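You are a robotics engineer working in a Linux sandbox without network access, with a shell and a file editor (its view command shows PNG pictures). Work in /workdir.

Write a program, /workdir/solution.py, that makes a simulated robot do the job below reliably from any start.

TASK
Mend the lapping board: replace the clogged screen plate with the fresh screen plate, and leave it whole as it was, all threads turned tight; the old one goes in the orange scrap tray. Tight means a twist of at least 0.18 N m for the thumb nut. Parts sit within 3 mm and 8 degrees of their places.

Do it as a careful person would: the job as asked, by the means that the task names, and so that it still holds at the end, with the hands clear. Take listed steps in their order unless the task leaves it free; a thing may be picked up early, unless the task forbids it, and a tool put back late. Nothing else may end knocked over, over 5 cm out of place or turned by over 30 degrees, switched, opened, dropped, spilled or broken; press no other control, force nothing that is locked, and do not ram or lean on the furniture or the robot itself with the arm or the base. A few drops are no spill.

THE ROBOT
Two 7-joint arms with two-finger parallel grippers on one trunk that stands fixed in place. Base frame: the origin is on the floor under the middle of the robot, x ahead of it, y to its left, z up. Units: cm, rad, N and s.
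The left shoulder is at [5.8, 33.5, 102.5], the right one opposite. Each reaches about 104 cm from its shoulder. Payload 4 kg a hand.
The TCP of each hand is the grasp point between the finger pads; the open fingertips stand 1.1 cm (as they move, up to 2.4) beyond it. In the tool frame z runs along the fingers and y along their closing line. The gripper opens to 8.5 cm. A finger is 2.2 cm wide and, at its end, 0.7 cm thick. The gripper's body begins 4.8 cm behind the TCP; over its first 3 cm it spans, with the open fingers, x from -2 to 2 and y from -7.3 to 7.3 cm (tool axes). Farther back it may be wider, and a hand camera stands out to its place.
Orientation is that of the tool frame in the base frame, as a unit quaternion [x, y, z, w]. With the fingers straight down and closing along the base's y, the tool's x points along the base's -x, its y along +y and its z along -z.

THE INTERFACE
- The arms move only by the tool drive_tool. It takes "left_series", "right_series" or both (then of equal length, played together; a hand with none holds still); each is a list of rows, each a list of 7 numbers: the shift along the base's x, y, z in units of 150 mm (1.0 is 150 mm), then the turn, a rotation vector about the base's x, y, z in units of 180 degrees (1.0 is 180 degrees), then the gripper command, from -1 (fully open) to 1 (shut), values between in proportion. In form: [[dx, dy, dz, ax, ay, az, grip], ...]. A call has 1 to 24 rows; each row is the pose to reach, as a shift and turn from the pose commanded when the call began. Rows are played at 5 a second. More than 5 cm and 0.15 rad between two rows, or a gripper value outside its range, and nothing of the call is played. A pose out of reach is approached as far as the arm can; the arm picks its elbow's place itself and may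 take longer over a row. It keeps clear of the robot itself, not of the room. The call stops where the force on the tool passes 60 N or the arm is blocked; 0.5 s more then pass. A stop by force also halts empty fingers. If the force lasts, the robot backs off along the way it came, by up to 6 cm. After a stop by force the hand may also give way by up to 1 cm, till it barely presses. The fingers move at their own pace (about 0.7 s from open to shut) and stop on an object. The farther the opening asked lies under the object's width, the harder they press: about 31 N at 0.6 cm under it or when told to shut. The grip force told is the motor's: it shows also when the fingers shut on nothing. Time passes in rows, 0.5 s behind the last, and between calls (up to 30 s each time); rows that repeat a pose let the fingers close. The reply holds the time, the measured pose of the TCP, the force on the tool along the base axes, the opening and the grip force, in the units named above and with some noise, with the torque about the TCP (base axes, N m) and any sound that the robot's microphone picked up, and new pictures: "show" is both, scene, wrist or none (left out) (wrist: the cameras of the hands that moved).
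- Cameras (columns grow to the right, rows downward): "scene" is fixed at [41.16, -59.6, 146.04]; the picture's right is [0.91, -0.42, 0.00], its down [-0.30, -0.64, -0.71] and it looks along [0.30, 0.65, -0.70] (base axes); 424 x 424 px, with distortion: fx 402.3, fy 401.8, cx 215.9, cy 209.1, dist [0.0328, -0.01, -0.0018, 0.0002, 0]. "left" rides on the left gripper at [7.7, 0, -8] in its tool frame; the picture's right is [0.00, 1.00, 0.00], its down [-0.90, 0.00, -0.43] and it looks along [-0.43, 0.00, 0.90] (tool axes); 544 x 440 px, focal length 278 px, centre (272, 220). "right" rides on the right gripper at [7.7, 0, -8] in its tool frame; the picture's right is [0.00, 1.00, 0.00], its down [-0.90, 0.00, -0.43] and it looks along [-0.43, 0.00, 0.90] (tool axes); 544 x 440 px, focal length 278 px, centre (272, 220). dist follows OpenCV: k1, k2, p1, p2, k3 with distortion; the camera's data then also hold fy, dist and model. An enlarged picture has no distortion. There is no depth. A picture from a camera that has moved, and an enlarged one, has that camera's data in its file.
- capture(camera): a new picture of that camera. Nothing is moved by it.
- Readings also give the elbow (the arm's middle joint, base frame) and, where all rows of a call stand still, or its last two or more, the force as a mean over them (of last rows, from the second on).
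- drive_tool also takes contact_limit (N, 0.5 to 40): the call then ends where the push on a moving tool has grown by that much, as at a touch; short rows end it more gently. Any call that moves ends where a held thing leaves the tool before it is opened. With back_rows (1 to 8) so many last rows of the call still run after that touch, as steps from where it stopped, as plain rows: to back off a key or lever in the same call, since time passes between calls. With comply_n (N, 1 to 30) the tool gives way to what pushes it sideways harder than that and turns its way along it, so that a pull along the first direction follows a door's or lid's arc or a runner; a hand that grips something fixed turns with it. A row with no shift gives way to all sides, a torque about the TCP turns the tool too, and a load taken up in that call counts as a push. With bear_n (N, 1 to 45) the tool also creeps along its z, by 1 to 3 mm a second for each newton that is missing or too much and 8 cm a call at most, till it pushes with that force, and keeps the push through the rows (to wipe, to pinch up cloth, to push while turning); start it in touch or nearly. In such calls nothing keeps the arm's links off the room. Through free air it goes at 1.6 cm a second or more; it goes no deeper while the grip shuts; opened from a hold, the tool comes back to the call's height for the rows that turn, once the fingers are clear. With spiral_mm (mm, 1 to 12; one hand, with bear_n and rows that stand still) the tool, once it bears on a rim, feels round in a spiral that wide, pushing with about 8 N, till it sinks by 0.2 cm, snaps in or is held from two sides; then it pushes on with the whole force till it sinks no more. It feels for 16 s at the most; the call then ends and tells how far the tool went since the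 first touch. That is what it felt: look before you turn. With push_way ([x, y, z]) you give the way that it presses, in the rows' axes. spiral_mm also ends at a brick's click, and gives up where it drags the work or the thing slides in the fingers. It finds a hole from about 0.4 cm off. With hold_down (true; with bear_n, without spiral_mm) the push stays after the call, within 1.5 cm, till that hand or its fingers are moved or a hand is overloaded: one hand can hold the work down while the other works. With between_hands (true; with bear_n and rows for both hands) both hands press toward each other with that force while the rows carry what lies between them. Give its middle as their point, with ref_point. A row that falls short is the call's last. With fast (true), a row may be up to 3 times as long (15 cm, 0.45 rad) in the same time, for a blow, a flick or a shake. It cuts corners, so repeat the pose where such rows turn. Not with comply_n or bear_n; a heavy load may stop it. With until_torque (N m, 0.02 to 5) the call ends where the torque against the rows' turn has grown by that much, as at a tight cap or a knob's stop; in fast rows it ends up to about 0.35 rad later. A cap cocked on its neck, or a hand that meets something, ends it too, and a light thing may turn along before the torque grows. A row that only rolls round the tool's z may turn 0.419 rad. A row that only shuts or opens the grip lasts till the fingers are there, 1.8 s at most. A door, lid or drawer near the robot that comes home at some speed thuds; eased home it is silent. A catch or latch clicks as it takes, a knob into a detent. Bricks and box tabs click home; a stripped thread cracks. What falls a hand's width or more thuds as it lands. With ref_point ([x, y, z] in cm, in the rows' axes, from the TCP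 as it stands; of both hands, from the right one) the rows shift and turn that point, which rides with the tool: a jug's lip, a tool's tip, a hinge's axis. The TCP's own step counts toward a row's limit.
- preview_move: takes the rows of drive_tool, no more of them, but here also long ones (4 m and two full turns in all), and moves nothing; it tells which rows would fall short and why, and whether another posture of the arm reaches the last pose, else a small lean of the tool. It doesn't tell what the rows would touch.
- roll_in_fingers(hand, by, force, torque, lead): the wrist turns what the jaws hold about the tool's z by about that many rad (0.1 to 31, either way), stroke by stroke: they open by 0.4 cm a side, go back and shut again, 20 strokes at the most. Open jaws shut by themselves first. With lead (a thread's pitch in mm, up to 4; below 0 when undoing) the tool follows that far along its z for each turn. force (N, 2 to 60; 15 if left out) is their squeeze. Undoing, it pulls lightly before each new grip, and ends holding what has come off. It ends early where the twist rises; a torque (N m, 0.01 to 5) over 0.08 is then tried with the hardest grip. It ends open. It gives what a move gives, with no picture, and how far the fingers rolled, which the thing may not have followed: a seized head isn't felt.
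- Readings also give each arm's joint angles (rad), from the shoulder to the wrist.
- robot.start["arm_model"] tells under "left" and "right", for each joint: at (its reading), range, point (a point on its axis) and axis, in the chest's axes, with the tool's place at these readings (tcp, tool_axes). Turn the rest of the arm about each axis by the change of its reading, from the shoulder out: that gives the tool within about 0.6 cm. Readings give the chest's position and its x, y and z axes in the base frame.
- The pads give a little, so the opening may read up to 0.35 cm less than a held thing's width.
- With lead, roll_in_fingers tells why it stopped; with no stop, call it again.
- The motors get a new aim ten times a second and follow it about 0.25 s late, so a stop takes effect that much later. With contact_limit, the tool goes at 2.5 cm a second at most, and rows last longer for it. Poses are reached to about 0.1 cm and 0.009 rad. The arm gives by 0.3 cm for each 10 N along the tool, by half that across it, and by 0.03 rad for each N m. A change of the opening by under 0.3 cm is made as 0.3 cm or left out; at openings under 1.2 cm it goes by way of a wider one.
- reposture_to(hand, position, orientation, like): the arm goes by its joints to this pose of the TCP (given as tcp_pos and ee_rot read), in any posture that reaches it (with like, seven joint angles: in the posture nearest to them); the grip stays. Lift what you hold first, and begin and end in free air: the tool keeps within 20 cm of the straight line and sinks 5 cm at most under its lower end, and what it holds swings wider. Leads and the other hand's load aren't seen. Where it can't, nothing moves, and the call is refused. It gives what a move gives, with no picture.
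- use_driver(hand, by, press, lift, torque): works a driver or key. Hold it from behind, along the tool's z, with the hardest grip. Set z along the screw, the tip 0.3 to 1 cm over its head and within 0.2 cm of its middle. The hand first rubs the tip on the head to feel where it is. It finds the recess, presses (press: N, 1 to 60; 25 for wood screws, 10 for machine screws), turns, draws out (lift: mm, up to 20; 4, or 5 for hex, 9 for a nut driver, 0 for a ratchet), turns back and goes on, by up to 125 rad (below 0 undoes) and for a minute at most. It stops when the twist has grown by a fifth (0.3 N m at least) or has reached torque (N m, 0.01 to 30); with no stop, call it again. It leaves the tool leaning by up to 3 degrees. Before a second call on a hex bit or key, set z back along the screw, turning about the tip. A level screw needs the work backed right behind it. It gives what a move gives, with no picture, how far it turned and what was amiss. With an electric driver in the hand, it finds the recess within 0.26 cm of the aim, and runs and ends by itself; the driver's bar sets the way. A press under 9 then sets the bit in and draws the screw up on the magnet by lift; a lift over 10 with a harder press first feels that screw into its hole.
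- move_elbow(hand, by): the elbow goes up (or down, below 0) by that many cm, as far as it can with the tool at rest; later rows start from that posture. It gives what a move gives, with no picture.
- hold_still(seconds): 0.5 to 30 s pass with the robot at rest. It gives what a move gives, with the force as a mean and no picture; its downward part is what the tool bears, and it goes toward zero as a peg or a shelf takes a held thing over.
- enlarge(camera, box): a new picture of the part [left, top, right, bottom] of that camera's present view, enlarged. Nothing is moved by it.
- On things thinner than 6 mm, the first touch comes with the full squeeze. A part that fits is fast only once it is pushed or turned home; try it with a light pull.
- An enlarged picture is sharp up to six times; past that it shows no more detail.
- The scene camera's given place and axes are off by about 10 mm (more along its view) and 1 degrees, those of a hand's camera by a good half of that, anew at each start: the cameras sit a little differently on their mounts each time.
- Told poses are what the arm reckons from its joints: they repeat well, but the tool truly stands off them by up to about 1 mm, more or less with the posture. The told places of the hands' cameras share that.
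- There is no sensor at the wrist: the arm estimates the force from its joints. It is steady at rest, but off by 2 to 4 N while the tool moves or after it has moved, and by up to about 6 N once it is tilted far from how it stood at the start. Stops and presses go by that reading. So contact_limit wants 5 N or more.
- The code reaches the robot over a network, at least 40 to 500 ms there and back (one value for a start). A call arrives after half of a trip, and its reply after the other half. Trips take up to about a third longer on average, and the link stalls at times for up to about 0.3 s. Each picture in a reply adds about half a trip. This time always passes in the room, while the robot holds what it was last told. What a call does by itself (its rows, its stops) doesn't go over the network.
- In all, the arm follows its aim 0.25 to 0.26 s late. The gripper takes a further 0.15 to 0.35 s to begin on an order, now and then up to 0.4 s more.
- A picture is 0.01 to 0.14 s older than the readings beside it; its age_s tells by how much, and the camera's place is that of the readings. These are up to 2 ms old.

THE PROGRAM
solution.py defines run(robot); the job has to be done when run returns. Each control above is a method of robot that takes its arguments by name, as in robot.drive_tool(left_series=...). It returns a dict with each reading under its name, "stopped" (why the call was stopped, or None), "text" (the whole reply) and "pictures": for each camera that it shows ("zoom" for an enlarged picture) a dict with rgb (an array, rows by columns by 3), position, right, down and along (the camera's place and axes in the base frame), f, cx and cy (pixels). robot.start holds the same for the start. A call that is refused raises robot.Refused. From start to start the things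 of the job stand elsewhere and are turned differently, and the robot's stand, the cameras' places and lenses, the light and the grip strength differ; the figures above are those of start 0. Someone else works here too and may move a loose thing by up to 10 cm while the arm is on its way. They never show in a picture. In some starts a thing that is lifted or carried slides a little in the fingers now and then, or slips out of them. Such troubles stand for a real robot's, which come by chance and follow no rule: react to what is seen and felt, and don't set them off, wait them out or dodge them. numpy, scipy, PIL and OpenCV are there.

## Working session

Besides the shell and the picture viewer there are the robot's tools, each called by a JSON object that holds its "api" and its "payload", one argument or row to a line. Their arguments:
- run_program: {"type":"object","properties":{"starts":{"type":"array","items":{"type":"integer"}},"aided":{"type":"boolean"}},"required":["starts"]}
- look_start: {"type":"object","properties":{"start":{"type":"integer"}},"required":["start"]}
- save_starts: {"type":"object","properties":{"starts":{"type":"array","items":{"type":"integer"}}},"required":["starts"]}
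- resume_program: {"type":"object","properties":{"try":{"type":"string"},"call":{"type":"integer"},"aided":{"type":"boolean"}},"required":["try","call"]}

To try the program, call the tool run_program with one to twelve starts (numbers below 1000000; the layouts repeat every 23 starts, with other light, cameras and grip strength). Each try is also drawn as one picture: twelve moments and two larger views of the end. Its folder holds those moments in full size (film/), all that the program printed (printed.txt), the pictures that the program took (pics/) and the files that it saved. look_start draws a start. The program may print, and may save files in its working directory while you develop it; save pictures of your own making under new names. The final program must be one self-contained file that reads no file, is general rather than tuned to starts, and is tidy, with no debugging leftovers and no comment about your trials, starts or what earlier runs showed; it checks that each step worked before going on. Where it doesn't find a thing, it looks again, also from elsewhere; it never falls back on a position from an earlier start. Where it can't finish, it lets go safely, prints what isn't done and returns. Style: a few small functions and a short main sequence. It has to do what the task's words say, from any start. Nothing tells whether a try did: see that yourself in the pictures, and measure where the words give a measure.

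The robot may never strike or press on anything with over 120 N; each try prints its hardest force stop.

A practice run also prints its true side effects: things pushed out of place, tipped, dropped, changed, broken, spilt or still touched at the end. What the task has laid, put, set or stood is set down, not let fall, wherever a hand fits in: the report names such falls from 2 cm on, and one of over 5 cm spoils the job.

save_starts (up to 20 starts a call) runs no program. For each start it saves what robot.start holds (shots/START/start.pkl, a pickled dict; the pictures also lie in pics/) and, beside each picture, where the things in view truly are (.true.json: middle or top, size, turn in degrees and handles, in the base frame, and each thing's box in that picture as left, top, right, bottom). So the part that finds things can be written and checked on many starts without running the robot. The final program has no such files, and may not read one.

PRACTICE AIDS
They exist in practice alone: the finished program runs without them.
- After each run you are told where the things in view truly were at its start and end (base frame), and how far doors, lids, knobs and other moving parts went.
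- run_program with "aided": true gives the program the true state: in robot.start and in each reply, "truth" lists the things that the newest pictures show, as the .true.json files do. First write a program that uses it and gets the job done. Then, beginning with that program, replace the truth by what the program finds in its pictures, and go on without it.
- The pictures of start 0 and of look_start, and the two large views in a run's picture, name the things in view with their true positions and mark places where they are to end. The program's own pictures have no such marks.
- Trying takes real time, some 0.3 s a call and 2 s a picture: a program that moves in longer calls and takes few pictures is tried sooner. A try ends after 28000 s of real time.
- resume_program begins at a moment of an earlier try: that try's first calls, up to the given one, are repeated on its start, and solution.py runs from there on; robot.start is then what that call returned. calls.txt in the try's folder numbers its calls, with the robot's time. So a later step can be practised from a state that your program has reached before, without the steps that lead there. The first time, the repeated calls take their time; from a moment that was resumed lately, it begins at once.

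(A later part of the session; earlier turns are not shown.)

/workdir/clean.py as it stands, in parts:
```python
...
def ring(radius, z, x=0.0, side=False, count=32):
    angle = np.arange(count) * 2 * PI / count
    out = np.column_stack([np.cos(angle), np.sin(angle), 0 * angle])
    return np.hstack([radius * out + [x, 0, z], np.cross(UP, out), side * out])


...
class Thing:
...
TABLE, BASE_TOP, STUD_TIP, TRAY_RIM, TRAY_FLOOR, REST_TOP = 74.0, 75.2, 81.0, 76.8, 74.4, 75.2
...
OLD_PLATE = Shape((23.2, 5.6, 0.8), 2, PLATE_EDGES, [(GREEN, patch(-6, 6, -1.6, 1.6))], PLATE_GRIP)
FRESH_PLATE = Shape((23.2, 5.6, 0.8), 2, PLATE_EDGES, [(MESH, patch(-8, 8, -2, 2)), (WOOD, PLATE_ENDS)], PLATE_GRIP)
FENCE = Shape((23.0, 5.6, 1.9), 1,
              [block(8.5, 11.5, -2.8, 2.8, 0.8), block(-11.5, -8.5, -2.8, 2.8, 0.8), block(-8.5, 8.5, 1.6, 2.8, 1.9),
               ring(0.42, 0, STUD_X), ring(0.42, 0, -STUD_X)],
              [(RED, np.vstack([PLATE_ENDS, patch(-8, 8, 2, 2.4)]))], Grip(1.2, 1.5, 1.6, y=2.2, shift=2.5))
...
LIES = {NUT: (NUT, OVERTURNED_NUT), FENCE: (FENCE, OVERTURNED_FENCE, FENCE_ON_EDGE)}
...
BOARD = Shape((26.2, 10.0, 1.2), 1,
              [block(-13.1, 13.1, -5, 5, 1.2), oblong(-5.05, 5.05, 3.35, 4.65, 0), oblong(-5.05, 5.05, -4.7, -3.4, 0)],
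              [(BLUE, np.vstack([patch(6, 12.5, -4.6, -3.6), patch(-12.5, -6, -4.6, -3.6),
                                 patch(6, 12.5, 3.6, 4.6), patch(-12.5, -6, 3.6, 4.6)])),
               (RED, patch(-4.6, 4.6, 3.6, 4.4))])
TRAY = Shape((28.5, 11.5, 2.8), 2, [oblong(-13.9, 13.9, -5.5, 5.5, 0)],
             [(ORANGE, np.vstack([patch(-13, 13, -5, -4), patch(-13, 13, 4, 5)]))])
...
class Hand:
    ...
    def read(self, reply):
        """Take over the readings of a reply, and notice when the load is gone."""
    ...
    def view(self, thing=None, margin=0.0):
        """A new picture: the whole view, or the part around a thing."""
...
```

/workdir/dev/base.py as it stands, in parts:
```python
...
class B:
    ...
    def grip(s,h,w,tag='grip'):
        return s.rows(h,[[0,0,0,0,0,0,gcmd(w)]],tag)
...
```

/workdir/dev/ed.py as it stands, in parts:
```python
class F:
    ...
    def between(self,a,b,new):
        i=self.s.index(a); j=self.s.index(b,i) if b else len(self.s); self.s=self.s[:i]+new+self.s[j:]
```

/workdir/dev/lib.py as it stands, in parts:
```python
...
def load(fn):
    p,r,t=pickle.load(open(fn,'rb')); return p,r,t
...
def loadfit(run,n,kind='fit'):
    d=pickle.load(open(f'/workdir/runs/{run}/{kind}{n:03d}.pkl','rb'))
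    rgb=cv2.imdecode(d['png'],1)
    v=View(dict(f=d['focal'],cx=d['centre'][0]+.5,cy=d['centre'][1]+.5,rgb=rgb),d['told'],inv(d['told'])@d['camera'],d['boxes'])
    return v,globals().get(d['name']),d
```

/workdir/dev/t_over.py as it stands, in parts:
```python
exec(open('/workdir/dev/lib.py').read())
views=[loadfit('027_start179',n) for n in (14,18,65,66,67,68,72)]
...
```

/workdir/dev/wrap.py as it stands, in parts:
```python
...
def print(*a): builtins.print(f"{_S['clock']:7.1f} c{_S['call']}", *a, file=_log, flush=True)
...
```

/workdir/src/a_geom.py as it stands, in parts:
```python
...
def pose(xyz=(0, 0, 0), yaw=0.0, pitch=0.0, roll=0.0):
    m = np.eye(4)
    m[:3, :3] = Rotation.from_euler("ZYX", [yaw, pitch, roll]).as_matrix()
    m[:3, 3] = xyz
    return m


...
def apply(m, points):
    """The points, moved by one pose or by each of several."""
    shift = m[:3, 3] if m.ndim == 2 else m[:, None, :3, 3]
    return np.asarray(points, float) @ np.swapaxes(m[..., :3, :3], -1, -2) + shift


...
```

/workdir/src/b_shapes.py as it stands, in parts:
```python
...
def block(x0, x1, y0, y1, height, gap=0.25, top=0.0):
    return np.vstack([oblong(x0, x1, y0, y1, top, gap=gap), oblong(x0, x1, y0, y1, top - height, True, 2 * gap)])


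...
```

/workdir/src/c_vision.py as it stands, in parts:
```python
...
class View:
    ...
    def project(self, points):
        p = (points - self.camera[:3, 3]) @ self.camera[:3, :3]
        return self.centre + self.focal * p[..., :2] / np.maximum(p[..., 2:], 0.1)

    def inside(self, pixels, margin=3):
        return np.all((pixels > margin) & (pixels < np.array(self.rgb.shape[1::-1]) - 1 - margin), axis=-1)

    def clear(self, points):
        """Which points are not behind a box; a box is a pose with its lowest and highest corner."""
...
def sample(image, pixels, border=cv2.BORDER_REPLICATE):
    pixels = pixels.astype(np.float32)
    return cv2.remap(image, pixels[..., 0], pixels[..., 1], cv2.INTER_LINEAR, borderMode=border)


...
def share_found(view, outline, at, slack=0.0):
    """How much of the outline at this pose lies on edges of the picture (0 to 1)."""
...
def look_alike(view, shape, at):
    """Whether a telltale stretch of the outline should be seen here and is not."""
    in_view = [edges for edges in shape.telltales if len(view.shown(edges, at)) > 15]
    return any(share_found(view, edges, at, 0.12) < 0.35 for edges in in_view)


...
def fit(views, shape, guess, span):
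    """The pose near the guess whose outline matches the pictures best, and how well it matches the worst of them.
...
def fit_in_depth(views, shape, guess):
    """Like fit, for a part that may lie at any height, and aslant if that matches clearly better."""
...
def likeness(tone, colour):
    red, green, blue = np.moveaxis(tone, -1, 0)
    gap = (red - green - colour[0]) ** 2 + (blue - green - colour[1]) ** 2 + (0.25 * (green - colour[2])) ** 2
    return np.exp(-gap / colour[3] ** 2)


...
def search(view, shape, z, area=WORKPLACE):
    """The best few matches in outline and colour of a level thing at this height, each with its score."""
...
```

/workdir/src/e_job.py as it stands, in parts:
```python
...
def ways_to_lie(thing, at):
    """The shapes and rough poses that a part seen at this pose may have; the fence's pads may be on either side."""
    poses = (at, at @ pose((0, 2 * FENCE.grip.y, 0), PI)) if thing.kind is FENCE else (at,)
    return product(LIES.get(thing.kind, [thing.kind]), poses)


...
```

View /workdir/m.png

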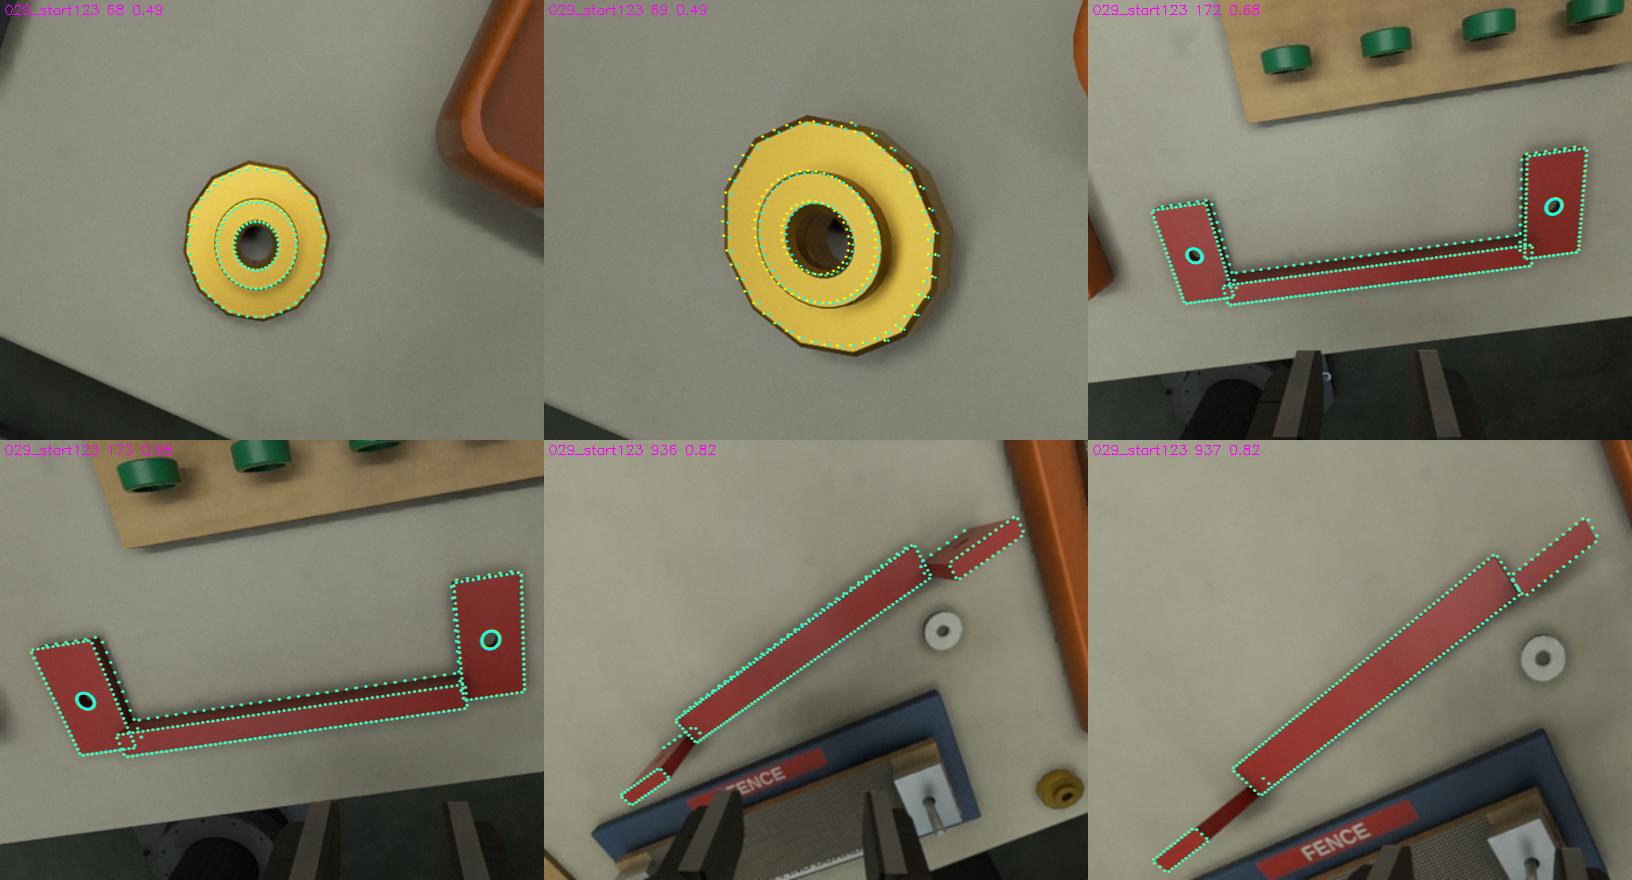

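```bash
cd /workdir; cat > dev/deepcases.py <<'E'
import glob,re,pickle
cases=[]
for f in sorted(glob.glob('runs/02*_start*/log.txt')):
    run=f.split('/')[1]; L=open(f).read().split('\n'); last=None
    for i,l in enumerate(L):
        m=re.search(r' c(\d+)\s+fit(\d+) (\w+)\* ',l)
        if m and m.group(1)!=last:
            last=m.group(1); n=int(m.group(2))
            if re.search(r'fit%d %s\* '%(n+1,m.group(3)),L[i+1]) and re.search(r'fit%d %s 0'%(n+2,m.group(3)),L[i+2]):
                sc=max(float(x) for k in L[i:i+16] for x in re.findall(r'\* (0\.\d+)',k))
                cases.append((run,m.group(3),n,n+2,n+3,sc))
        m=re.search(r' c(\d+)\s+deep(\d+) (\w+) (0\.\d+)',l)
        if m and m.group(1)!=last:
            last=m.group(1); n=int(m.group(2)); cases.append((run,m.group(3),n,n-1,n,float(m.group(4))))
pickle.dump(cases,open('dev/deepcases.pkl','wb'))
import collections; print(len(cases),collections.Counter(c[1] for c in cases))
E
python3 dev/deepcases.py
cat > /tmp/e5.py <<'E'
from ed import F
with F('src/c_vision.py') as r:
    r.between("def fit_in_depth(", "# ---------------------------------------------------------------- searching", '''def fit_in_depth(views, shape, guess):
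    """Like fit, for a part that may lie at any height over the table, and aslant if that matches clearly better."""
    best, pitch = (guess, 0.0), 0.15 if shape.long else 0.45
    for roll, aslant in ((0, False), (0, True), (-0.3, True), (0.3, True), (-0.6, True), (0.6, True)):
        at = guess @ pose(roll=roll)
        for span in ((1.2, 1.2, 1.8, 0.15, pitch, 0.08), (0.4, 0.4, 0.5, 0.15, pitch / 3, 0.02)):
            at, _ = fit(views, shape, at, np.multiply(span, (1, 1, 1, aslant, aslant, 1)))
        score = min(fit([view], shape, at, (0.15, 0.15, 0.35, 0, 0, 0.01))[1] for view in views)
        if score > best[1] + 0.05 and apply(at, (0, shape.grip.y, -shape.size[2]))[2] > TABLE - 0.5:
            best = at, score
    return best


''')
E
PYTHONPATH=dev python3 /tmp/e5.py
cat > dev/t_deep.py <<'E'
import sys,glob,pickle
exec(open('/workdir/dev/lib.py').read())
for f in sorted(glob.glob('/workdir/src/[d-e]_*.py')): exec(compile(open(f).read(),f,'exec'))
from multiprocessing import Pool
cv2.setNumThreads(1)
def one(c):
    run,name,g,a,b,old=c
    v1,_,_=loadfit(run,a); v2,_,_=loadfit(run,b); _,s,d=loadfit(run,g); views=[v1,v2]
    kind=next((k for k,l in LIES.items() if s in l),s); t=Thing('x',kind)
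    fits=[(*fit_in_depth(views,sh,at),sh) for sh,at in ways_to_lie(t,d['guess'])]
    at,score,shape=max(fits,key=lambda f:f[1]); nm=next(k for k,v in globals().items() if v is shape and k.isupper())
    m58,m72=(np.mean([share_found(v,ring(r,0),at) for v in views]) for r in (.58,.72))
    e=np.degrees(Rotation.from_matrix(at[:3,:3]).as_euler('ZYX'))
    return f"{run[1:3]}_{run[9:]} {g} old {old:.2f} -> {nm} {score:.2f} {np.round(at[:3,3],1).tolist()} p{e[1]:.0f} r{e[2]:.0f} "+(f"mesh {m58:.2f}/{m72:.2f} " if not shape.long else '')+('alike ' if all(look_alike(v,shape,at) for v in views) else '')+(' '.join(f'{f[1]:.2f}' for f in fits) if len(fits)>1 else '')
cases=[c for c in pickle.load(open('/workdir/dev/deepcases.pkl','rb')) if any(k in c[1] for k in sys.argv[1:])]
with Pool(2) as p:
    for l in p.imap(one,cases): print(l.replace(', ',','),flush=True)
E
OMP_NUM_THREADS=1 OPENBLAS_NUM_THREADS=1 timeout 570 python3 dev/t_deep.py NUT FENCE
```

```text
103 Counter({'CLAMP': 59, 'FENCE': 17, 'NUT': 14, 'COLLAR': 8, 'OLD_PLATE': 4, 'FRESH_PLATE': 1})
21_71 61 old 0.73 -> FENCE 0.74 [58.5,18.4,75.4] p0 r14 0.74 0.46 0.50 0.43 0.66 0.65
22_100 230 old 0.44 -> OVERTURNED_FENCE 0.70 [67.0,8.9,76.7] p0 r-20 0.51 0.36 0.70 0.32 0.57 0.56
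22_100 247 old 0.46 -> OVERTURNED_FENCE 0.80 [67.0,8.9,76.7] p-0 r-20 0.46 0.72 0.45 0.80 0.56 0.53
22_100 264 old 0.38 -> OVERTURNED_FENCE 0.77 [67.0,8.9,76.8] p-0 r-20 0.38 0.59 0.42 0.77 0.49 0.48
22_100 281 old 0.39 -> FENCE_ON_EDGE 0.51 [70.8,6.1,75.8] p1 r-28 0.41 0.29 0.42 0.26 0.50 0.51
22_100 298 old 0.57 -> FENCE_ON_EDGE 0.63 [60.8,8.3,77.4] p0 r0 0.55 0.47 0.57 0.42 0.63 0.56
22_100 317 old 0.54 -> OVERTURNED_FENCE 0.74 [67.0,8.9,76.7] p-0 r-20 0.56 0.38 0.74 0.40 0.55 0.56
22_103 238 old 0.77 -> FENCE 0.80 [57.7,16.6,75.3] p-1 r15 0.80 0.42 0.65 0.39 0.56 0.55
22_97 342 old 0.72 -> FENCE 0.72 [57.7,-2.1,75.4] p0 r15 0.72 0.47 0.58 0.44 0.63 0.64
23_114 114 old 0.25 -> NUT 0.28 [63.1,0.8,75.4] p7 r32 mesh 0.19/0.15 0.28 0.23
23_114 131 old 0.60 -> NUT 0.61 [51.6,-10.8,75.5] p0 r0 mesh 0.04/0.04 0.61 0.29
23_129 35 old 0.67 -> FENCE 0.79 [69.8,1.8,79.0] p-1 r1 0.79 0.46 0.66 0.42 0.59 0.57
24_129 56 old 0.78 -> FENCE 0.83 [57.1,2.7,75.3] p0 r14 0.83 0.49 0.63 0.46 0.52 0.47
25_139 39 old 0.74 -> FENCE 0.79 [67.7,8.6,78.9] p0 r0 0.79 0.42 0.68 0.45 0.61 0.58
27_179 15 old 0.51 -> OVERTURNED_NUT 0.82 [63.4,-12.5,75.5] p0 r0 mesh 0.03/0.08 0.50 0.82
27_179 32 old 0.25 -> NUT 0.32 [66.4,-7.4,78.9] p16 r-26 mesh 0.17/0.09 0.32 0.28
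27_179 49 old 0.53 -> OVERTURNED_NUT 0.82 [63.3,-12.4,75.5] p0 r0 mesh 0.03/0.09 0.54 0.82
27_179 69 old 0.55 -> OVERTURNED_NUT 0.82 [57.5,-32.3,75.4] p0 r0 mesh 0.03/0.06 0.52 0.82
28_123 42 old 0.33 -> NUT 0.33 [58.1,-3.6,81.3] p34 r32 mesh 0.18/0.14 0.33 0.28
28_123 95 old 0.44 -> OVERTURNED_NUT 0.45 [56.4,23.9,77.7] p0 r0 mesh 0.32/0.38 0.42 0.45
28_123 149 old 0.35 -> NUT 0.39 [70.9,22.8,76.8] p0 r0 mesh 0.27/0.40 0.39 0.32
28_123 202 old 0.28 -> NUT 0.28 [55.0,9.6,75.5] p0 r0 mesh 0.06/0.19 0.28 0.24
28_123 255 old 0.34 -> NUT 0.31 [58.1,-3.1,78.6] p0 r0 mesh 0.15/0.03 0.31 0.25
28_123 308 old 0.26 -> NUT 0.29 [55.0,9.3,75.4] p-37 r-7 mesh 0.16/0.19 0.29 0.23
28_123 361 old 0.28 -> NUT 0.29 [58.1,-3.6,79.9] p0 r0 mesh 0.14/0.05 0.29 0.21
29_123 43 old 0.58 -> OVERTURNED_NUT 0.83 [52.5,-12.0,75.2] p0 r0 mesh 0.03/0.05 0.53 0.83
29_123 121 old 0.63 -> OVERTURNED_FENCE 0.68 [56.4,-41.1,75.7] p0 r0 0.00 0.55 0.68 0.42 0.00 0.65
29_123 281 old 0.63 -> OVERTURNED_FENCE 0.69 [56.4,-41.1,75.7] p0 r0 0.39 0.55 0.69 0.45 0.66 0.62
29_123 440 old 0.58 -> OVERTURNED_FENCE 0.72 [53.3,-50.0,75.7] p0 r0 0.47 0.49 0.72 0.46 0.50 0.60
29_123 599 old 0.63 -> OVERTURNED_FENCE 0.69 [54.4,-49.7,75.7] p0 r0 0.00 0.30 0.69 0.35 0.60 0.62
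29_123 807 old 0.29 -> FENCE_ON_EDGE 0.82 [71.1,-0.1,75.0] p0 r0 0.30 0.27 0.32 0.26 0.69 0.82
```

```bash
cd /workdir; cat > /tmp/e6.py <<'E'
from ed import F
with F('src/b_shapes.py') as r:
    r('''                      [block(-8.5, 8.5, 1.25, 3.15, 1.2),
                       *(block(x, x + 3, 2.35, 3.15, 5.6, top=4.4) for x in (-11.5, 8.5))],
''','''                      [block(-8.5, 8.5, 1.25, 3.15, 1.2, 0.4),
                       *(block(x, x + 3, 2.35, 3.15, 5.6, 0.1, top=4.4) for x in (-11.5, 8.5))],
''')
E
PYTHONPATH=dev python3 /tmp/e6.py; OMP_NUM_THREADS=1 OPENBLAS_NUM_THREADS=1 timeout 570 python3 dev/t_deep.py FENCE; python3 dev/sf.py 022_start100 283 300 319
```

```text
21_71 61 old 0.73 -> FENCE 0.74 [58.5,18.4,75.4] p0 r14 0.74 0.46 0.50 0.43 0.40 0.39
22_100 230 old 0.44 -> OVERTURNED_FENCE 0.70 [67.0,8.9,76.7] p0 r-20 0.51 0.36 0.70 0.32 0.56 0.66
22_100 247 old 0.46 -> OVERTURNED_FENCE 0.80 [67.0,8.9,76.7] p-0 r-20 0.46 0.72 0.45 0.80 0.34 0.28
22_100 264 old 0.38 -> OVERTURNED_FENCE 0.77 [67.0,8.9,76.8] p-0 r-20 0.38 0.59 0.42 0.77 0.45 0.51
22_100 281 old 0.39 -> OVERTURNED_FENCE 0.42 [67.5,5.9,79.4] p2 r-20 0.41 0.29 0.42 0.26 0.22 0.33
22_100 298 old 0.57 -> OVERTURNED_FENCE 0.57 [59.0,9.0,76.7] p-7 r-15 0.55 0.47 0.57 0.42 0.48 0.43
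22_100 317 old 0.54 -> OVERTURNED_FENCE 0.74 [67.0,8.9,76.7] p-0 r-20 0.56 0.38 0.74 0.40 0.60 0.73
22_103 238 old 0.77 -> FENCE 0.80 [57.7,16.6,75.3] p-1 r15 0.80 0.42 0.65 0.39 0.38 0.38
22_97 342 old 0.72 -> FENCE 0.72 [57.7,-2.1,75.4] p0 r15 0.72 0.47 0.58 0.44 0.42 0.45
23_129 35 old 0.67 -> FENCE 0.79 [69.8,1.8,79.0] p-1 r1 0.79 0.46 0.66 0.42 0.42 0.40
24_129 56 old 0.78 -> FENCE 0.83 [57.1,2.7,75.3] p0 r14 0.83 0.49 0.63 0.46 0.29 0.29
25_139 39 old 0.74 -> FENCE 0.79 [67.7,8.6,78.9] p0 r0 0.79 0.42 0.68 0.45 0.51 0.47
29_123 121 old 0.63 -> OVERTURNED_FENCE 0.68 [56.4,-41.1,75.7] p0 r0 0.00 0.55 0.68 0.42 0.00 0.46
29_123 281 old 0.63 -> OVERTURNED_FENCE 0.69 [56.4,-41.1,75.7] p0 r0 0.39 0.55 0.69 0.45 0.39 0.45
29_123 440 old 0.58 -> OVERTURNED_FENCE 0.72 [53.3,-50.0,75.7] p0 r0 0.47 0.49 0.72 0.46 0.36 0.39
29_123 599 old 0.63 -> OVERTURNED_FENCE 0.69 [54.4,-49.7,75.7] p0 r0 0.00 0.30 0.69 0.35 0.00 0.35
29_123 807 old 0.29 -> FENCE_ON_EDGE 0.83 [71.1,-0.1,75.0] p0 r0 0.30 0.27 0.32 0.26 0.61 0.83
```

View /workdir/m.png

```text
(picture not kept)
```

```bash
cd /workdir; cat > /tmp/e7.py <<'E'
from ed import F
with F('src/c_vision.py') as r:
    r('''        if score > best[1] + 0.05 and apply(at, (0, shape.grip.y, -shape.size[2]))[2] > TABLE - 0.5:
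''','''        possible = at[2, 2] > 0.65 and apply(at, (0, shape.grip.y, -shape.size[2]))[2] > TABLE - 0.5
        if possible and score > best[1] + 0.05:
''')
    r.between("def from_above(view, points):", "def likeness(", '''def table_tone(tones):
    """The usual tone among the bright ones."""
    return np.median(tones[tones[:, 1] > np.percentile(tones[:, 1], 85) - 0.5], axis=0)


def from_above(view, points):
    """Tone of the picture at the points, less that of the table, and which of the points it shows."""
    pixels = view.project(points)
    seen = view.inside(pixels) & view.clear(points)
    tone = sample(view.tone, pixels)
    return tone - table_tone(tone[seen]), seen


''')
    r('''def bare_table(view):''','''def share_tinted(view, shape, at):
    """How much of the top face has the colours that it should have (0 to 1)."""
    tone = view.tone - table_tone(view.tone.reshape(-1, 3))
    under = [likeness(sample(tone, view.project(apply(at, local))[None]), colour) for colour, local in shape.tints]
    return min(map(np.mean, under), default=1.0)


def bare_table(view):''')
E
PYTHONPATH=dev python3 /tmp/e7.py
python3 - <<'E'
s=open('/workdir/dev/t_deep.py').read()
s=s.replace("""+('alike '""","""+(f"tint {share_tinted(v1,shape,at):.2f}/{share_tinted(v2,shape,at):.2f} " if shape.tints else '')+('alike '""")
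open('/workdir/dev/t_deep.py','w').write(s)
E
OMP_NUM_THREADS=1 OPENBLAS_NUM_THREADS=1 timeout 570 python3 dev/t_deep.py FENCE PLATE
```

```text
21_71 5 old 0.78 -> OLD_PLATE 0.79 [64.6,7.7,76.0] p1 r-23 tint 0.80/0.72 
21_71 29 old 0.77 -> FRESH_PLATE 0.82 [78.9,39.0,75.9] p0 r0 tint 0.82/0.80 
21_71 61 old 0.73 -> FENCE 0.74 [58.5,18.4,75.4] p0 r14 tint 0.72/0.67 0.74 0.46 0.50 0.43 0.40 0.39
22_100 230 old 0.44 -> OVERTURNED_FENCE 0.70 [67.0,8.9,76.7] p0 r-20 tint 0.72/0.65 0.51 0.36 0.70 0.32 0.00 0.23
22_100 247 old 0.46 -> OVERTURNED_FENCE 0.80 [67.0,8.9,76.7] p-0 r-20 tint 0.86/0.76 0.46 0.72 0.45 0.80 0.34 0.28
22_100 264 old 0.38 -> OVERTURNED_FENCE 0.77 [67.0,8.9,76.8] p-0 r-20 tint 0.74/0.73 0.38 0.59 0.42 0.77 0.45 0.34
22_100 281 old 0.39 -> OVERTURNED_FENCE 0.42 [67.5,5.9,79.4] p2 r-20 tint 0.43/0.34 0.41 0.29 0.42 0.26 0.22 0.27
22_100 298 old 0.57 -> OVERTURNED_FENCE 0.57 [59.0,9.0,76.7] p-7 r-15 tint 0.02/0.02 0.55 0.47 0.57 0.42 0.48 0.43
22_100 317 old 0.54 -> OVERTURNED_FENCE 0.74 [67.0,8.9,76.7] p-0 r-20 tint 0.71/0.65 0.56 0.38 0.74 0.40 0.00 0.00
22_103 238 old 0.77 -> FENCE 0.80 [57.7,16.6,75.3] p-1 r15 tint 0.88/0.81 0.80 0.42 0.65 0.39 0.38 0.38
22_97 342 old 0.72 -> FENCE 0.72 [57.7,-2.1,75.4] p0 r15 tint 0.92/0.87 0.72 0.47 0.58 0.44 0.42 0.45
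23_129 35 old 0.67 -> FENCE 0.79 [69.8,1.8,79.0] p-1 r1 tint 0.84/0.74 0.79 0.46 0.66 0.42 0.42 0.40
24_129 56 old 0.78 -> FENCE 0.83 [57.1,2.7,75.3] p0 r14 tint 0.79/0.73 0.83 0.49 0.63 0.46 0.29 0.29
25_137 50 old 0.72 -> OLD_PLATE 0.74 [66.7,9.1,77.0] p0 r0 tint 0.83/0.81 
25_139 39 old 0.74 -> FENCE 0.79 [67.7,8.6,78.9] p0 r0 tint 0.81/0.76 0.79 0.42 0.68 0.45 0.51 0.47
25_139 74 old 0.62 -> OLD_PLATE 0.74 [67.6,8.6,76.9] p0 r0 tint 0.76/0.76 
27_181 50 old 0.78 -> OLD_PLATE 0.77 [67.8,-8.7,76.9] p0 r0 tint 0.81/0.83 
29_123 121 old 0.63 -> OVERTURNED_FENCE 0.68 [56.4,-41.1,75.7] p0 r0 tint 0.72/0.75 0.00 0.00 0.68 0.42 0.00 0.46
29_123 281 old 0.63 -> OVERTURNED_FENCE 0.69 [56.4,-41.1,75.7] p0 r0 tint 0.72/0.76 0.39 0.00 0.69 0.45 0.39 0.45
29_123 440 old 0.58 -> OVERTURNED_FENCE 0.72 [53.3,-50.0,75.7] p0 r0 tint 0.70/0.76 0.47 0.49 0.72 0.46 0.36 0.39
29_123 599 old 0.63 -> OVERTURNED_FENCE 0.69 [54.4,-49.7,75.7] p0 r0 tint 0.69/0.76 0.00 0.30 0.69 0.35 0.00 0.35
29_123 807 old 0.29 -> FENCE_ON_EDGE 0.83 [71.1,-0.1,75.0] p0 r0 tint 0.95/0.85 0.30 0.27 0.32 0.26 0.61 0.83
```

```bash
cd /workdir; cat > dev/t_tint.py <<'E'
import re,collections
exec(open('/workdir/dev/lib.py').read())
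R=collections.defaultdict(list)
for f in sorted(glob.glob('runs/02[2357]_start*/log.txt')):
    run=f.split('/')[1]
    for n,name,sc in re.findall(r'fit(\d+) (FENCE|OLD_PLATE|FRESH_PLATE|BOARD|TRAY) (0\.\d+)',open(f).read()):
        if float(sc)<0.62 or (name=='BOARD' and int(n)%5): continue
        v,s,d=loadfit(run,int(n))
        if d['at'][2,3]>80 or v.camera[2,3]-d['at'][2,3]<14: continue
        R[name].append((round(float(share_tinted(v,s,d['at'])),2),run[1:3]+run[9:],n))
for k,v in R.items(): v.sort(); print(k,len(v),v[:7],'median',v[len(v)//2][0])
E
python3 dev/t_tint.py
```

```text
FENCE 284 [(0.28, '25147', '143'), (0.31, '22101', '107'), (0.31, '25139', '131'), (0.31, '27179', '218'), (0.33, '22110', '117'), (0.33, '23114', '107'), (0.34, '23118', '126')] median 0.76
OLD_PLATE 98 [(0.7, '22106', '52'), (0.73, '22110', '53'), (0.73, '23118', '72'), (0.73, '23126', '52'), (0.73, '25139', '96'), (0.74, '22101', '124'), (0.74, '22101', '52')] median 0.79
TRAY 74 [(0.2, '27181', '69'), (0.21, '22106', '49'), (0.21, '23114', '49'), (0.21, '25148', '53'), (0.22, '22101', '49'), (0.22, '22110', '50'), (0.22, '23126', '49')] median 0.39
FRESH_PLATE 151 [(0.29, '23123', '63'), (0.32, '23114', '63'), (0.33, '25137', '83'), (0.34, '22100', '83'), (0.34, '22106', '63'), (0.34, '23126', '63'), (0.34, '25137', '91')] median 0.48
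BOARD 190 [(0.02, '22100', '75'), (0.02, '22106', '55'), (0.02, '2299', '55'), (0.02, '23122', '55'), (0.02, '23126', '55'), (0.02, '25138', '55'), (0.02, '25143', '55')] median 0.64
```

```bash
cd /workdir && wc -l src/*.py && cat src/a_geom.py src/b_shapes.py
```

```text
   78 src/a_geom.py
  134 src/b_shapes.py
  252 src/c_vision.py
  273 src/d_hand.py
  613 src/e_job.py
 1350 total
"""Replace the screen plate of the lapping board.

Nuts, collars, fence and clamps are laid on the table, the clogged plate goes into the tray, and the board
is built up again on the fresh plate. The hand cameras measure each part before and after it is moved.

Lengths are in cm and angles in rad. A pose is a 4x4 matrix in the base frame. The frame of a part
lies in its top face; the board's x runs from stud to stud and its y points to the fence side.
"""
from contextlib import suppress
from dataclasses import dataclass
from itertools import product

import cv2
import numpy as np
from scipy.optimize import least_squares
from scipy.spatial.transform import Rotation

PI = np.pi
UP = np.array([0.0, 0.0, 1.0])
inv, norm = np.linalg.inv, np.linalg.norm


class Mishap(Exception):
    """Something went amiss that another attempt may mend."""


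class Trouble(Exception):
    """A step could not be finished."""


# ---------------------------------------------------------------- poses

def pose(xyz=(0, 0, 0), yaw=0.0, pitch=0.0, roll=0.0):
    m = np.eye(4)
    m[:3, :3] = Rotation.from_euler("ZYX", [yaw, pitch, roll]).as_matrix()
    m[:3, 3] = xyz
    return m


def twist(v):
    """Poses for rows of a shift and a rotation vector."""
    v = np.asarray(v, float)
    m = np.zeros(v.shape[:-1] + (4, 4))
    m[..., :3, :3] = Rotation.from_rotvec(v[..., 3:]).as_matrix()
    m[..., :3, 3] = v[..., :3]
    m[..., 3, 3] = 1
    return m


def apply(m, points):
    """The points, moved by one pose or by each of several."""
    shift = m[:3, 3] if m.ndim == 2 else m[:, None, :3, 3]
    return np.asarray(points, float) @ np.swapaxes(m[..., :3, :3], -1, -2) + shift


def shifted(m, by):
    return pose(by) @ m


def rotvec(m):
    return Rotation.from_matrix(m[:3, :3]).as_rotvec()


def yaw_of(m):
    return np.arctan2(m[1, 0], m[0, 0])


def angle_between(a, b):
    return np.arccos(np.clip((np.sum(a[:3, :3] * b[:3, :3]) - 1) / 2, -1, 1))


def wrap(angle, period=2 * PI):
    return (angle + period / 2) % period - period / 2


def apart(a, b):
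    """Distance between two poses as seen from above."""
    return norm(a[:2, 3] - b[:2, 3])


# ---------------------------------------------------------------- the things of the job

def line(a, b, z, side=False, gap=0.25):
    """Edge samples (point, direction, normal); the lower edge of a side counts only while that side is seen."""
    a, b = np.array([*a, z], float), np.array([*b, z], float)
    count = max(int(norm(b - a) / gap), 2)
    along = (b - a) / norm(b - a)
    points = a + np.outer((np.arange(count) + 0.5) / count, b - a)
    return np.hstack([points, np.tile(np.r_[along, side * np.cross(along, UP)], (count, 1))])


def oblong(x0, x1, y0, y1, z, side=False, gap=0.25):
    corners = [(x0, y0), (x1, y0), (x1, y1), (x0, y1)]
    return np.vstack([line(corners[i - 1], corners[i], z, side, gap) for i in range(4)])


def block(x0, x1, y0, y1, height, gap=0.25, top=0.0):
    return np.vstack([oblong(x0, x1, y0, y1, top, gap=gap), oblong(x0, x1, y0, y1, top - height, True, 2 * gap)])


def ring(radius, z, x=0.0, side=False, count=32):
    angle = np.arange(count) * 2 * PI / count
    out = np.column_stack([np.cos(angle), np.sin(angle), 0 * angle])
    return np.hstack([radius * out + [x, 0, z], np.cross(UP, out), side * out])


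def patch(x0, x1, y0, y1, gap=0.4):
    """Points that cover a rectangle."""
    xs, ys = (np.linspace(a, b, int((b - a) / gap) + 2) for a, b in ((x0, x1), (y0, y1)))
    return np.array(list(product(xs, ys, [0.0])))


@dataclass
class Grip:
    width: float
    depth: float            # of the fingertips under the top face
    deepest: float          # the same for the lower corner of a leaning finger
    y: float = 0.0
    shift: float = 0.0      # toward the camera, so that it sees the nearer hole of a long part


@dataclass(eq=False)
class Shape:
    size: tuple
    turns: int              # in how many positions per turn it looks the same
    edges: list
    tints: list = ()        # a colour with the points of the top face that have it; shiny parts have none
    grip: Grip = None
    telltales: list = ()    # stretches of the outline that its look-alikes lack
    proper: np.ndarray = None   # of a part that has tumbled: the frame that it has when it lies the right way up

    def __post_init__(self):
        self.edges = np.vstack(self.edges)
        self.long = self.size[0] > 10
        self.high = np.array([self.size[0] / 2, self.size[1] / 2, 0])
        self.low = -self.high - self.size[2] * UP
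        self.corners = np.array(list(product(*zip(self.low, self.high))))

    def alike(self, at):
        """The poses in which it looks the same as in this one."""
        return [at @ pose(yaw=2 * PI * k / self.turns) for k in range(self.turns)]


@dataclass(eq=False)
class Thing:
    name: str
    shape: Shape
    seat: np.ndarray = None     # its place on the board
    seated: bool = False
    at: np.ndarray = None
    lost: bool = False
    doubted: bool = False       # it has been missed in its place once
    balked: tuple = ()          # poses of the hand at which a grasp has failed

    def __post_init__(self):
        self.kind = self.shape  # its shape when it lies the right way up

    def covers(self, other):
        """Whether its place on the board lies over that of the other part."""
        return self.seat[2, 3] > other.seat[2, 3] and self.seat[0, 3] * other.seat[0, 3] >= 0

    def marks(self):
        """Its middle and its holes: the points at which it may be taken for another part."""
        return apply(self.at, [(x, 0, 0) for x in ((0, -STUD_X, STUD_X) if self.shape.long else (0,))])


TABLE, BASE_TOP, STUD_TIP, TRAY_RIM, TRAY_FLOOR, REST_TOP = 74.0, 75.2, 81.0, 76.8, 74.4, 75.2
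STUD_X, THREAD_PITCH, THREAD_LENGTH = 10.0, 0.1, 0.65
ROUND = 12

# A colour: the logarithms of red over green, blue over green and green, less those of the table; then a tolerance.
BLUE, RED, ORANGE = (-0.19, 0.27, -0.7, 0.22), (0.66, 0.02, -0.9, 0.33), (0.49, -0.45, -0.45, 0.3)
GREEN, WOOD, MESH = (-0.5, -0.17, -0.3, 0.3), (0.11, -0.19, -0.2, 0.15), (0.02, 0.0, -0.75, 0.14)

PLATE_EDGES = [block(-11.6, 11.6, -2.8, 2.8, 0.8), ring(0.4, 0, STUD_X), ring(0.4, 0, -STUD_X),
               line((8.78, -2.8), (8.78, 2.8), 0), line((-8.78, -2.8), (-8.78, 2.8), 0)]
PLATE_ENDS = np.vstack([patch(9.2, 11.2, -2.4, 2.4), patch(-11.2, -9.2, -2.4, 2.4)])
PLATE_GRIP = Grip(5.6, 0.8, 1.3, shift=1.2)

OLD_PLATE = Shape((23.2, 5.6, 0.8), 2, PLATE_EDGES, [(GREEN, patch(-6, 6, -1.6, 1.6))], PLATE_GRIP)
FRESH_PLATE = Shape((23.2, 5.6, 0.8), 2, PLATE_EDGES, [(MESH, patch(-8, 8, -2, 2)), (WOOD, PLATE_ENDS)], PLATE_GRIP)
FENCE = Shape((23.0, 5.6, 1.9), 1,
              [block(8.5, 11.5, -2.8, 2.8, 0.8), block(-11.5, -8.5, -2.8, 2.8, 0.8), block(-8.5, 8.5, 1.6, 2.8, 1.9),
               ring(0.42, 0, STUD_X), ring(0.42, 0, -STUD_X)],
              [(RED, np.vstack([PLATE_ENDS, patch(-8, 8, 2, 2.4)]))], Grip(1.2, 1.5, 1.6, y=2.2, shift=2.5))
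CLAMP = Shape((4.4, 2.8, 1.2), 2, [block(-2.16, 2.16, -1.38, 1.38, 1.2, 0.12), ring(0.4, 0)],
              grip=Grip(2.8, 1.05, 1.05), telltales=[line((x, -1.38), (x, 1.38), 0, gap=0.12) for x in (-2.16, 2.16)])
COLLAR = Shape((2.1, 2.1, 0.8), ROUND,
               [ring(0.335, -0.08), ring(0.42, 0), ring(1.05, 0, count=48), ring(1.05, -0.8, side=True)],
               grip=Grip(2.1, 0.68, 0.68))
NUT = Shape((2.9, 2.9, 1.5), ROUND, [ring(0.35, 0), ring(1.335, 0, count=48), ring(1.41, -0.1, side=True, count=48)],
            grip=Grip(2.85, 1.35, 1.35))
OVERTURNED_NUT = Shape(NUT.size, ROUND, [ring(0.425, 0), ring(0.765, 0, count=48), ring(1.335, -0.5, count=48),
                                         ring(1.41, -0.6, side=True)], grip=NUT.grip, proper=pose(-1.5 * UP, pitch=PI))
OVERTURNED_FENCE = Shape(FENCE.size, 1,
                         [block(-8.5, 8.5, 1.6, 2.8, 1.9), ring(0.42, -1.1, STUD_X), ring(0.42, -1.1, -STUD_X),
                          *(block(x, x + 3, -2.8, 2.8, 0.8, top=-1.1) for x in (-11.5, 8.5))],
                         FENCE.tints, FENCE.grip, proper=pose(-1.9 * UP, pitch=PI))
FENCE_ON_EDGE = Shape((23.0, 6.3, 1.2), 1,
                      [block(-8.5, 8.5, 1.25, 3.15, 1.2, 0.4),
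                       *(block(x, x + 3, 2.35, 3.15, 5.6, 0.1, top=4.4) for x in (-11.5, 8.5))],
                      [(RED, patch(-8, 8, 1.6, 2.8))], Grip(1.9, 1.05, 1.08, y=2.2, shift=2.5),
                      proper=pose((0, 3.15, 1.6), roll=-PI / 2))
LIES = {NUT: (NUT, OVERTURNED_NUT), FENCE: (FENCE, OVERTURNED_FENCE, FENCE_ON_EDGE)}
STUD = Shape((0.6, 0.6, 4.8), ROUND, [ring(0.2, 0), ring(0.3, -0.1)])
BOARD = Shape((26.2, 10.0, 1.2), 1,
              [block(-13.1, 13.1, -5, 5, 1.2), oblong(-5.05, 5.05, 3.35, 4.65, 0), oblong(-5.05, 5.05, -4.7, -3.4, 0)],
              [(BLUE, np.vstack([patch(6, 12.5, -4.6, -3.6), patch(-12.5, -6, -4.6, -3.6),
                                 patch(6, 12.5, 3.6, 4.6), patch(-12.5, -6, 3.6, 4.6)])),
               (RED, patch(-4.6, 4.6, 3.6, 4.4))])
TRAY = Shape((28.5, 11.5, 2.8), 2, [oblong(-13.9, 13.9, -5.5, 5.5, 0)],
             [(ORANGE, np.vstack([patch(-13, 13, -5, -4), patch(-13, 13, 4, 5)]))])
```

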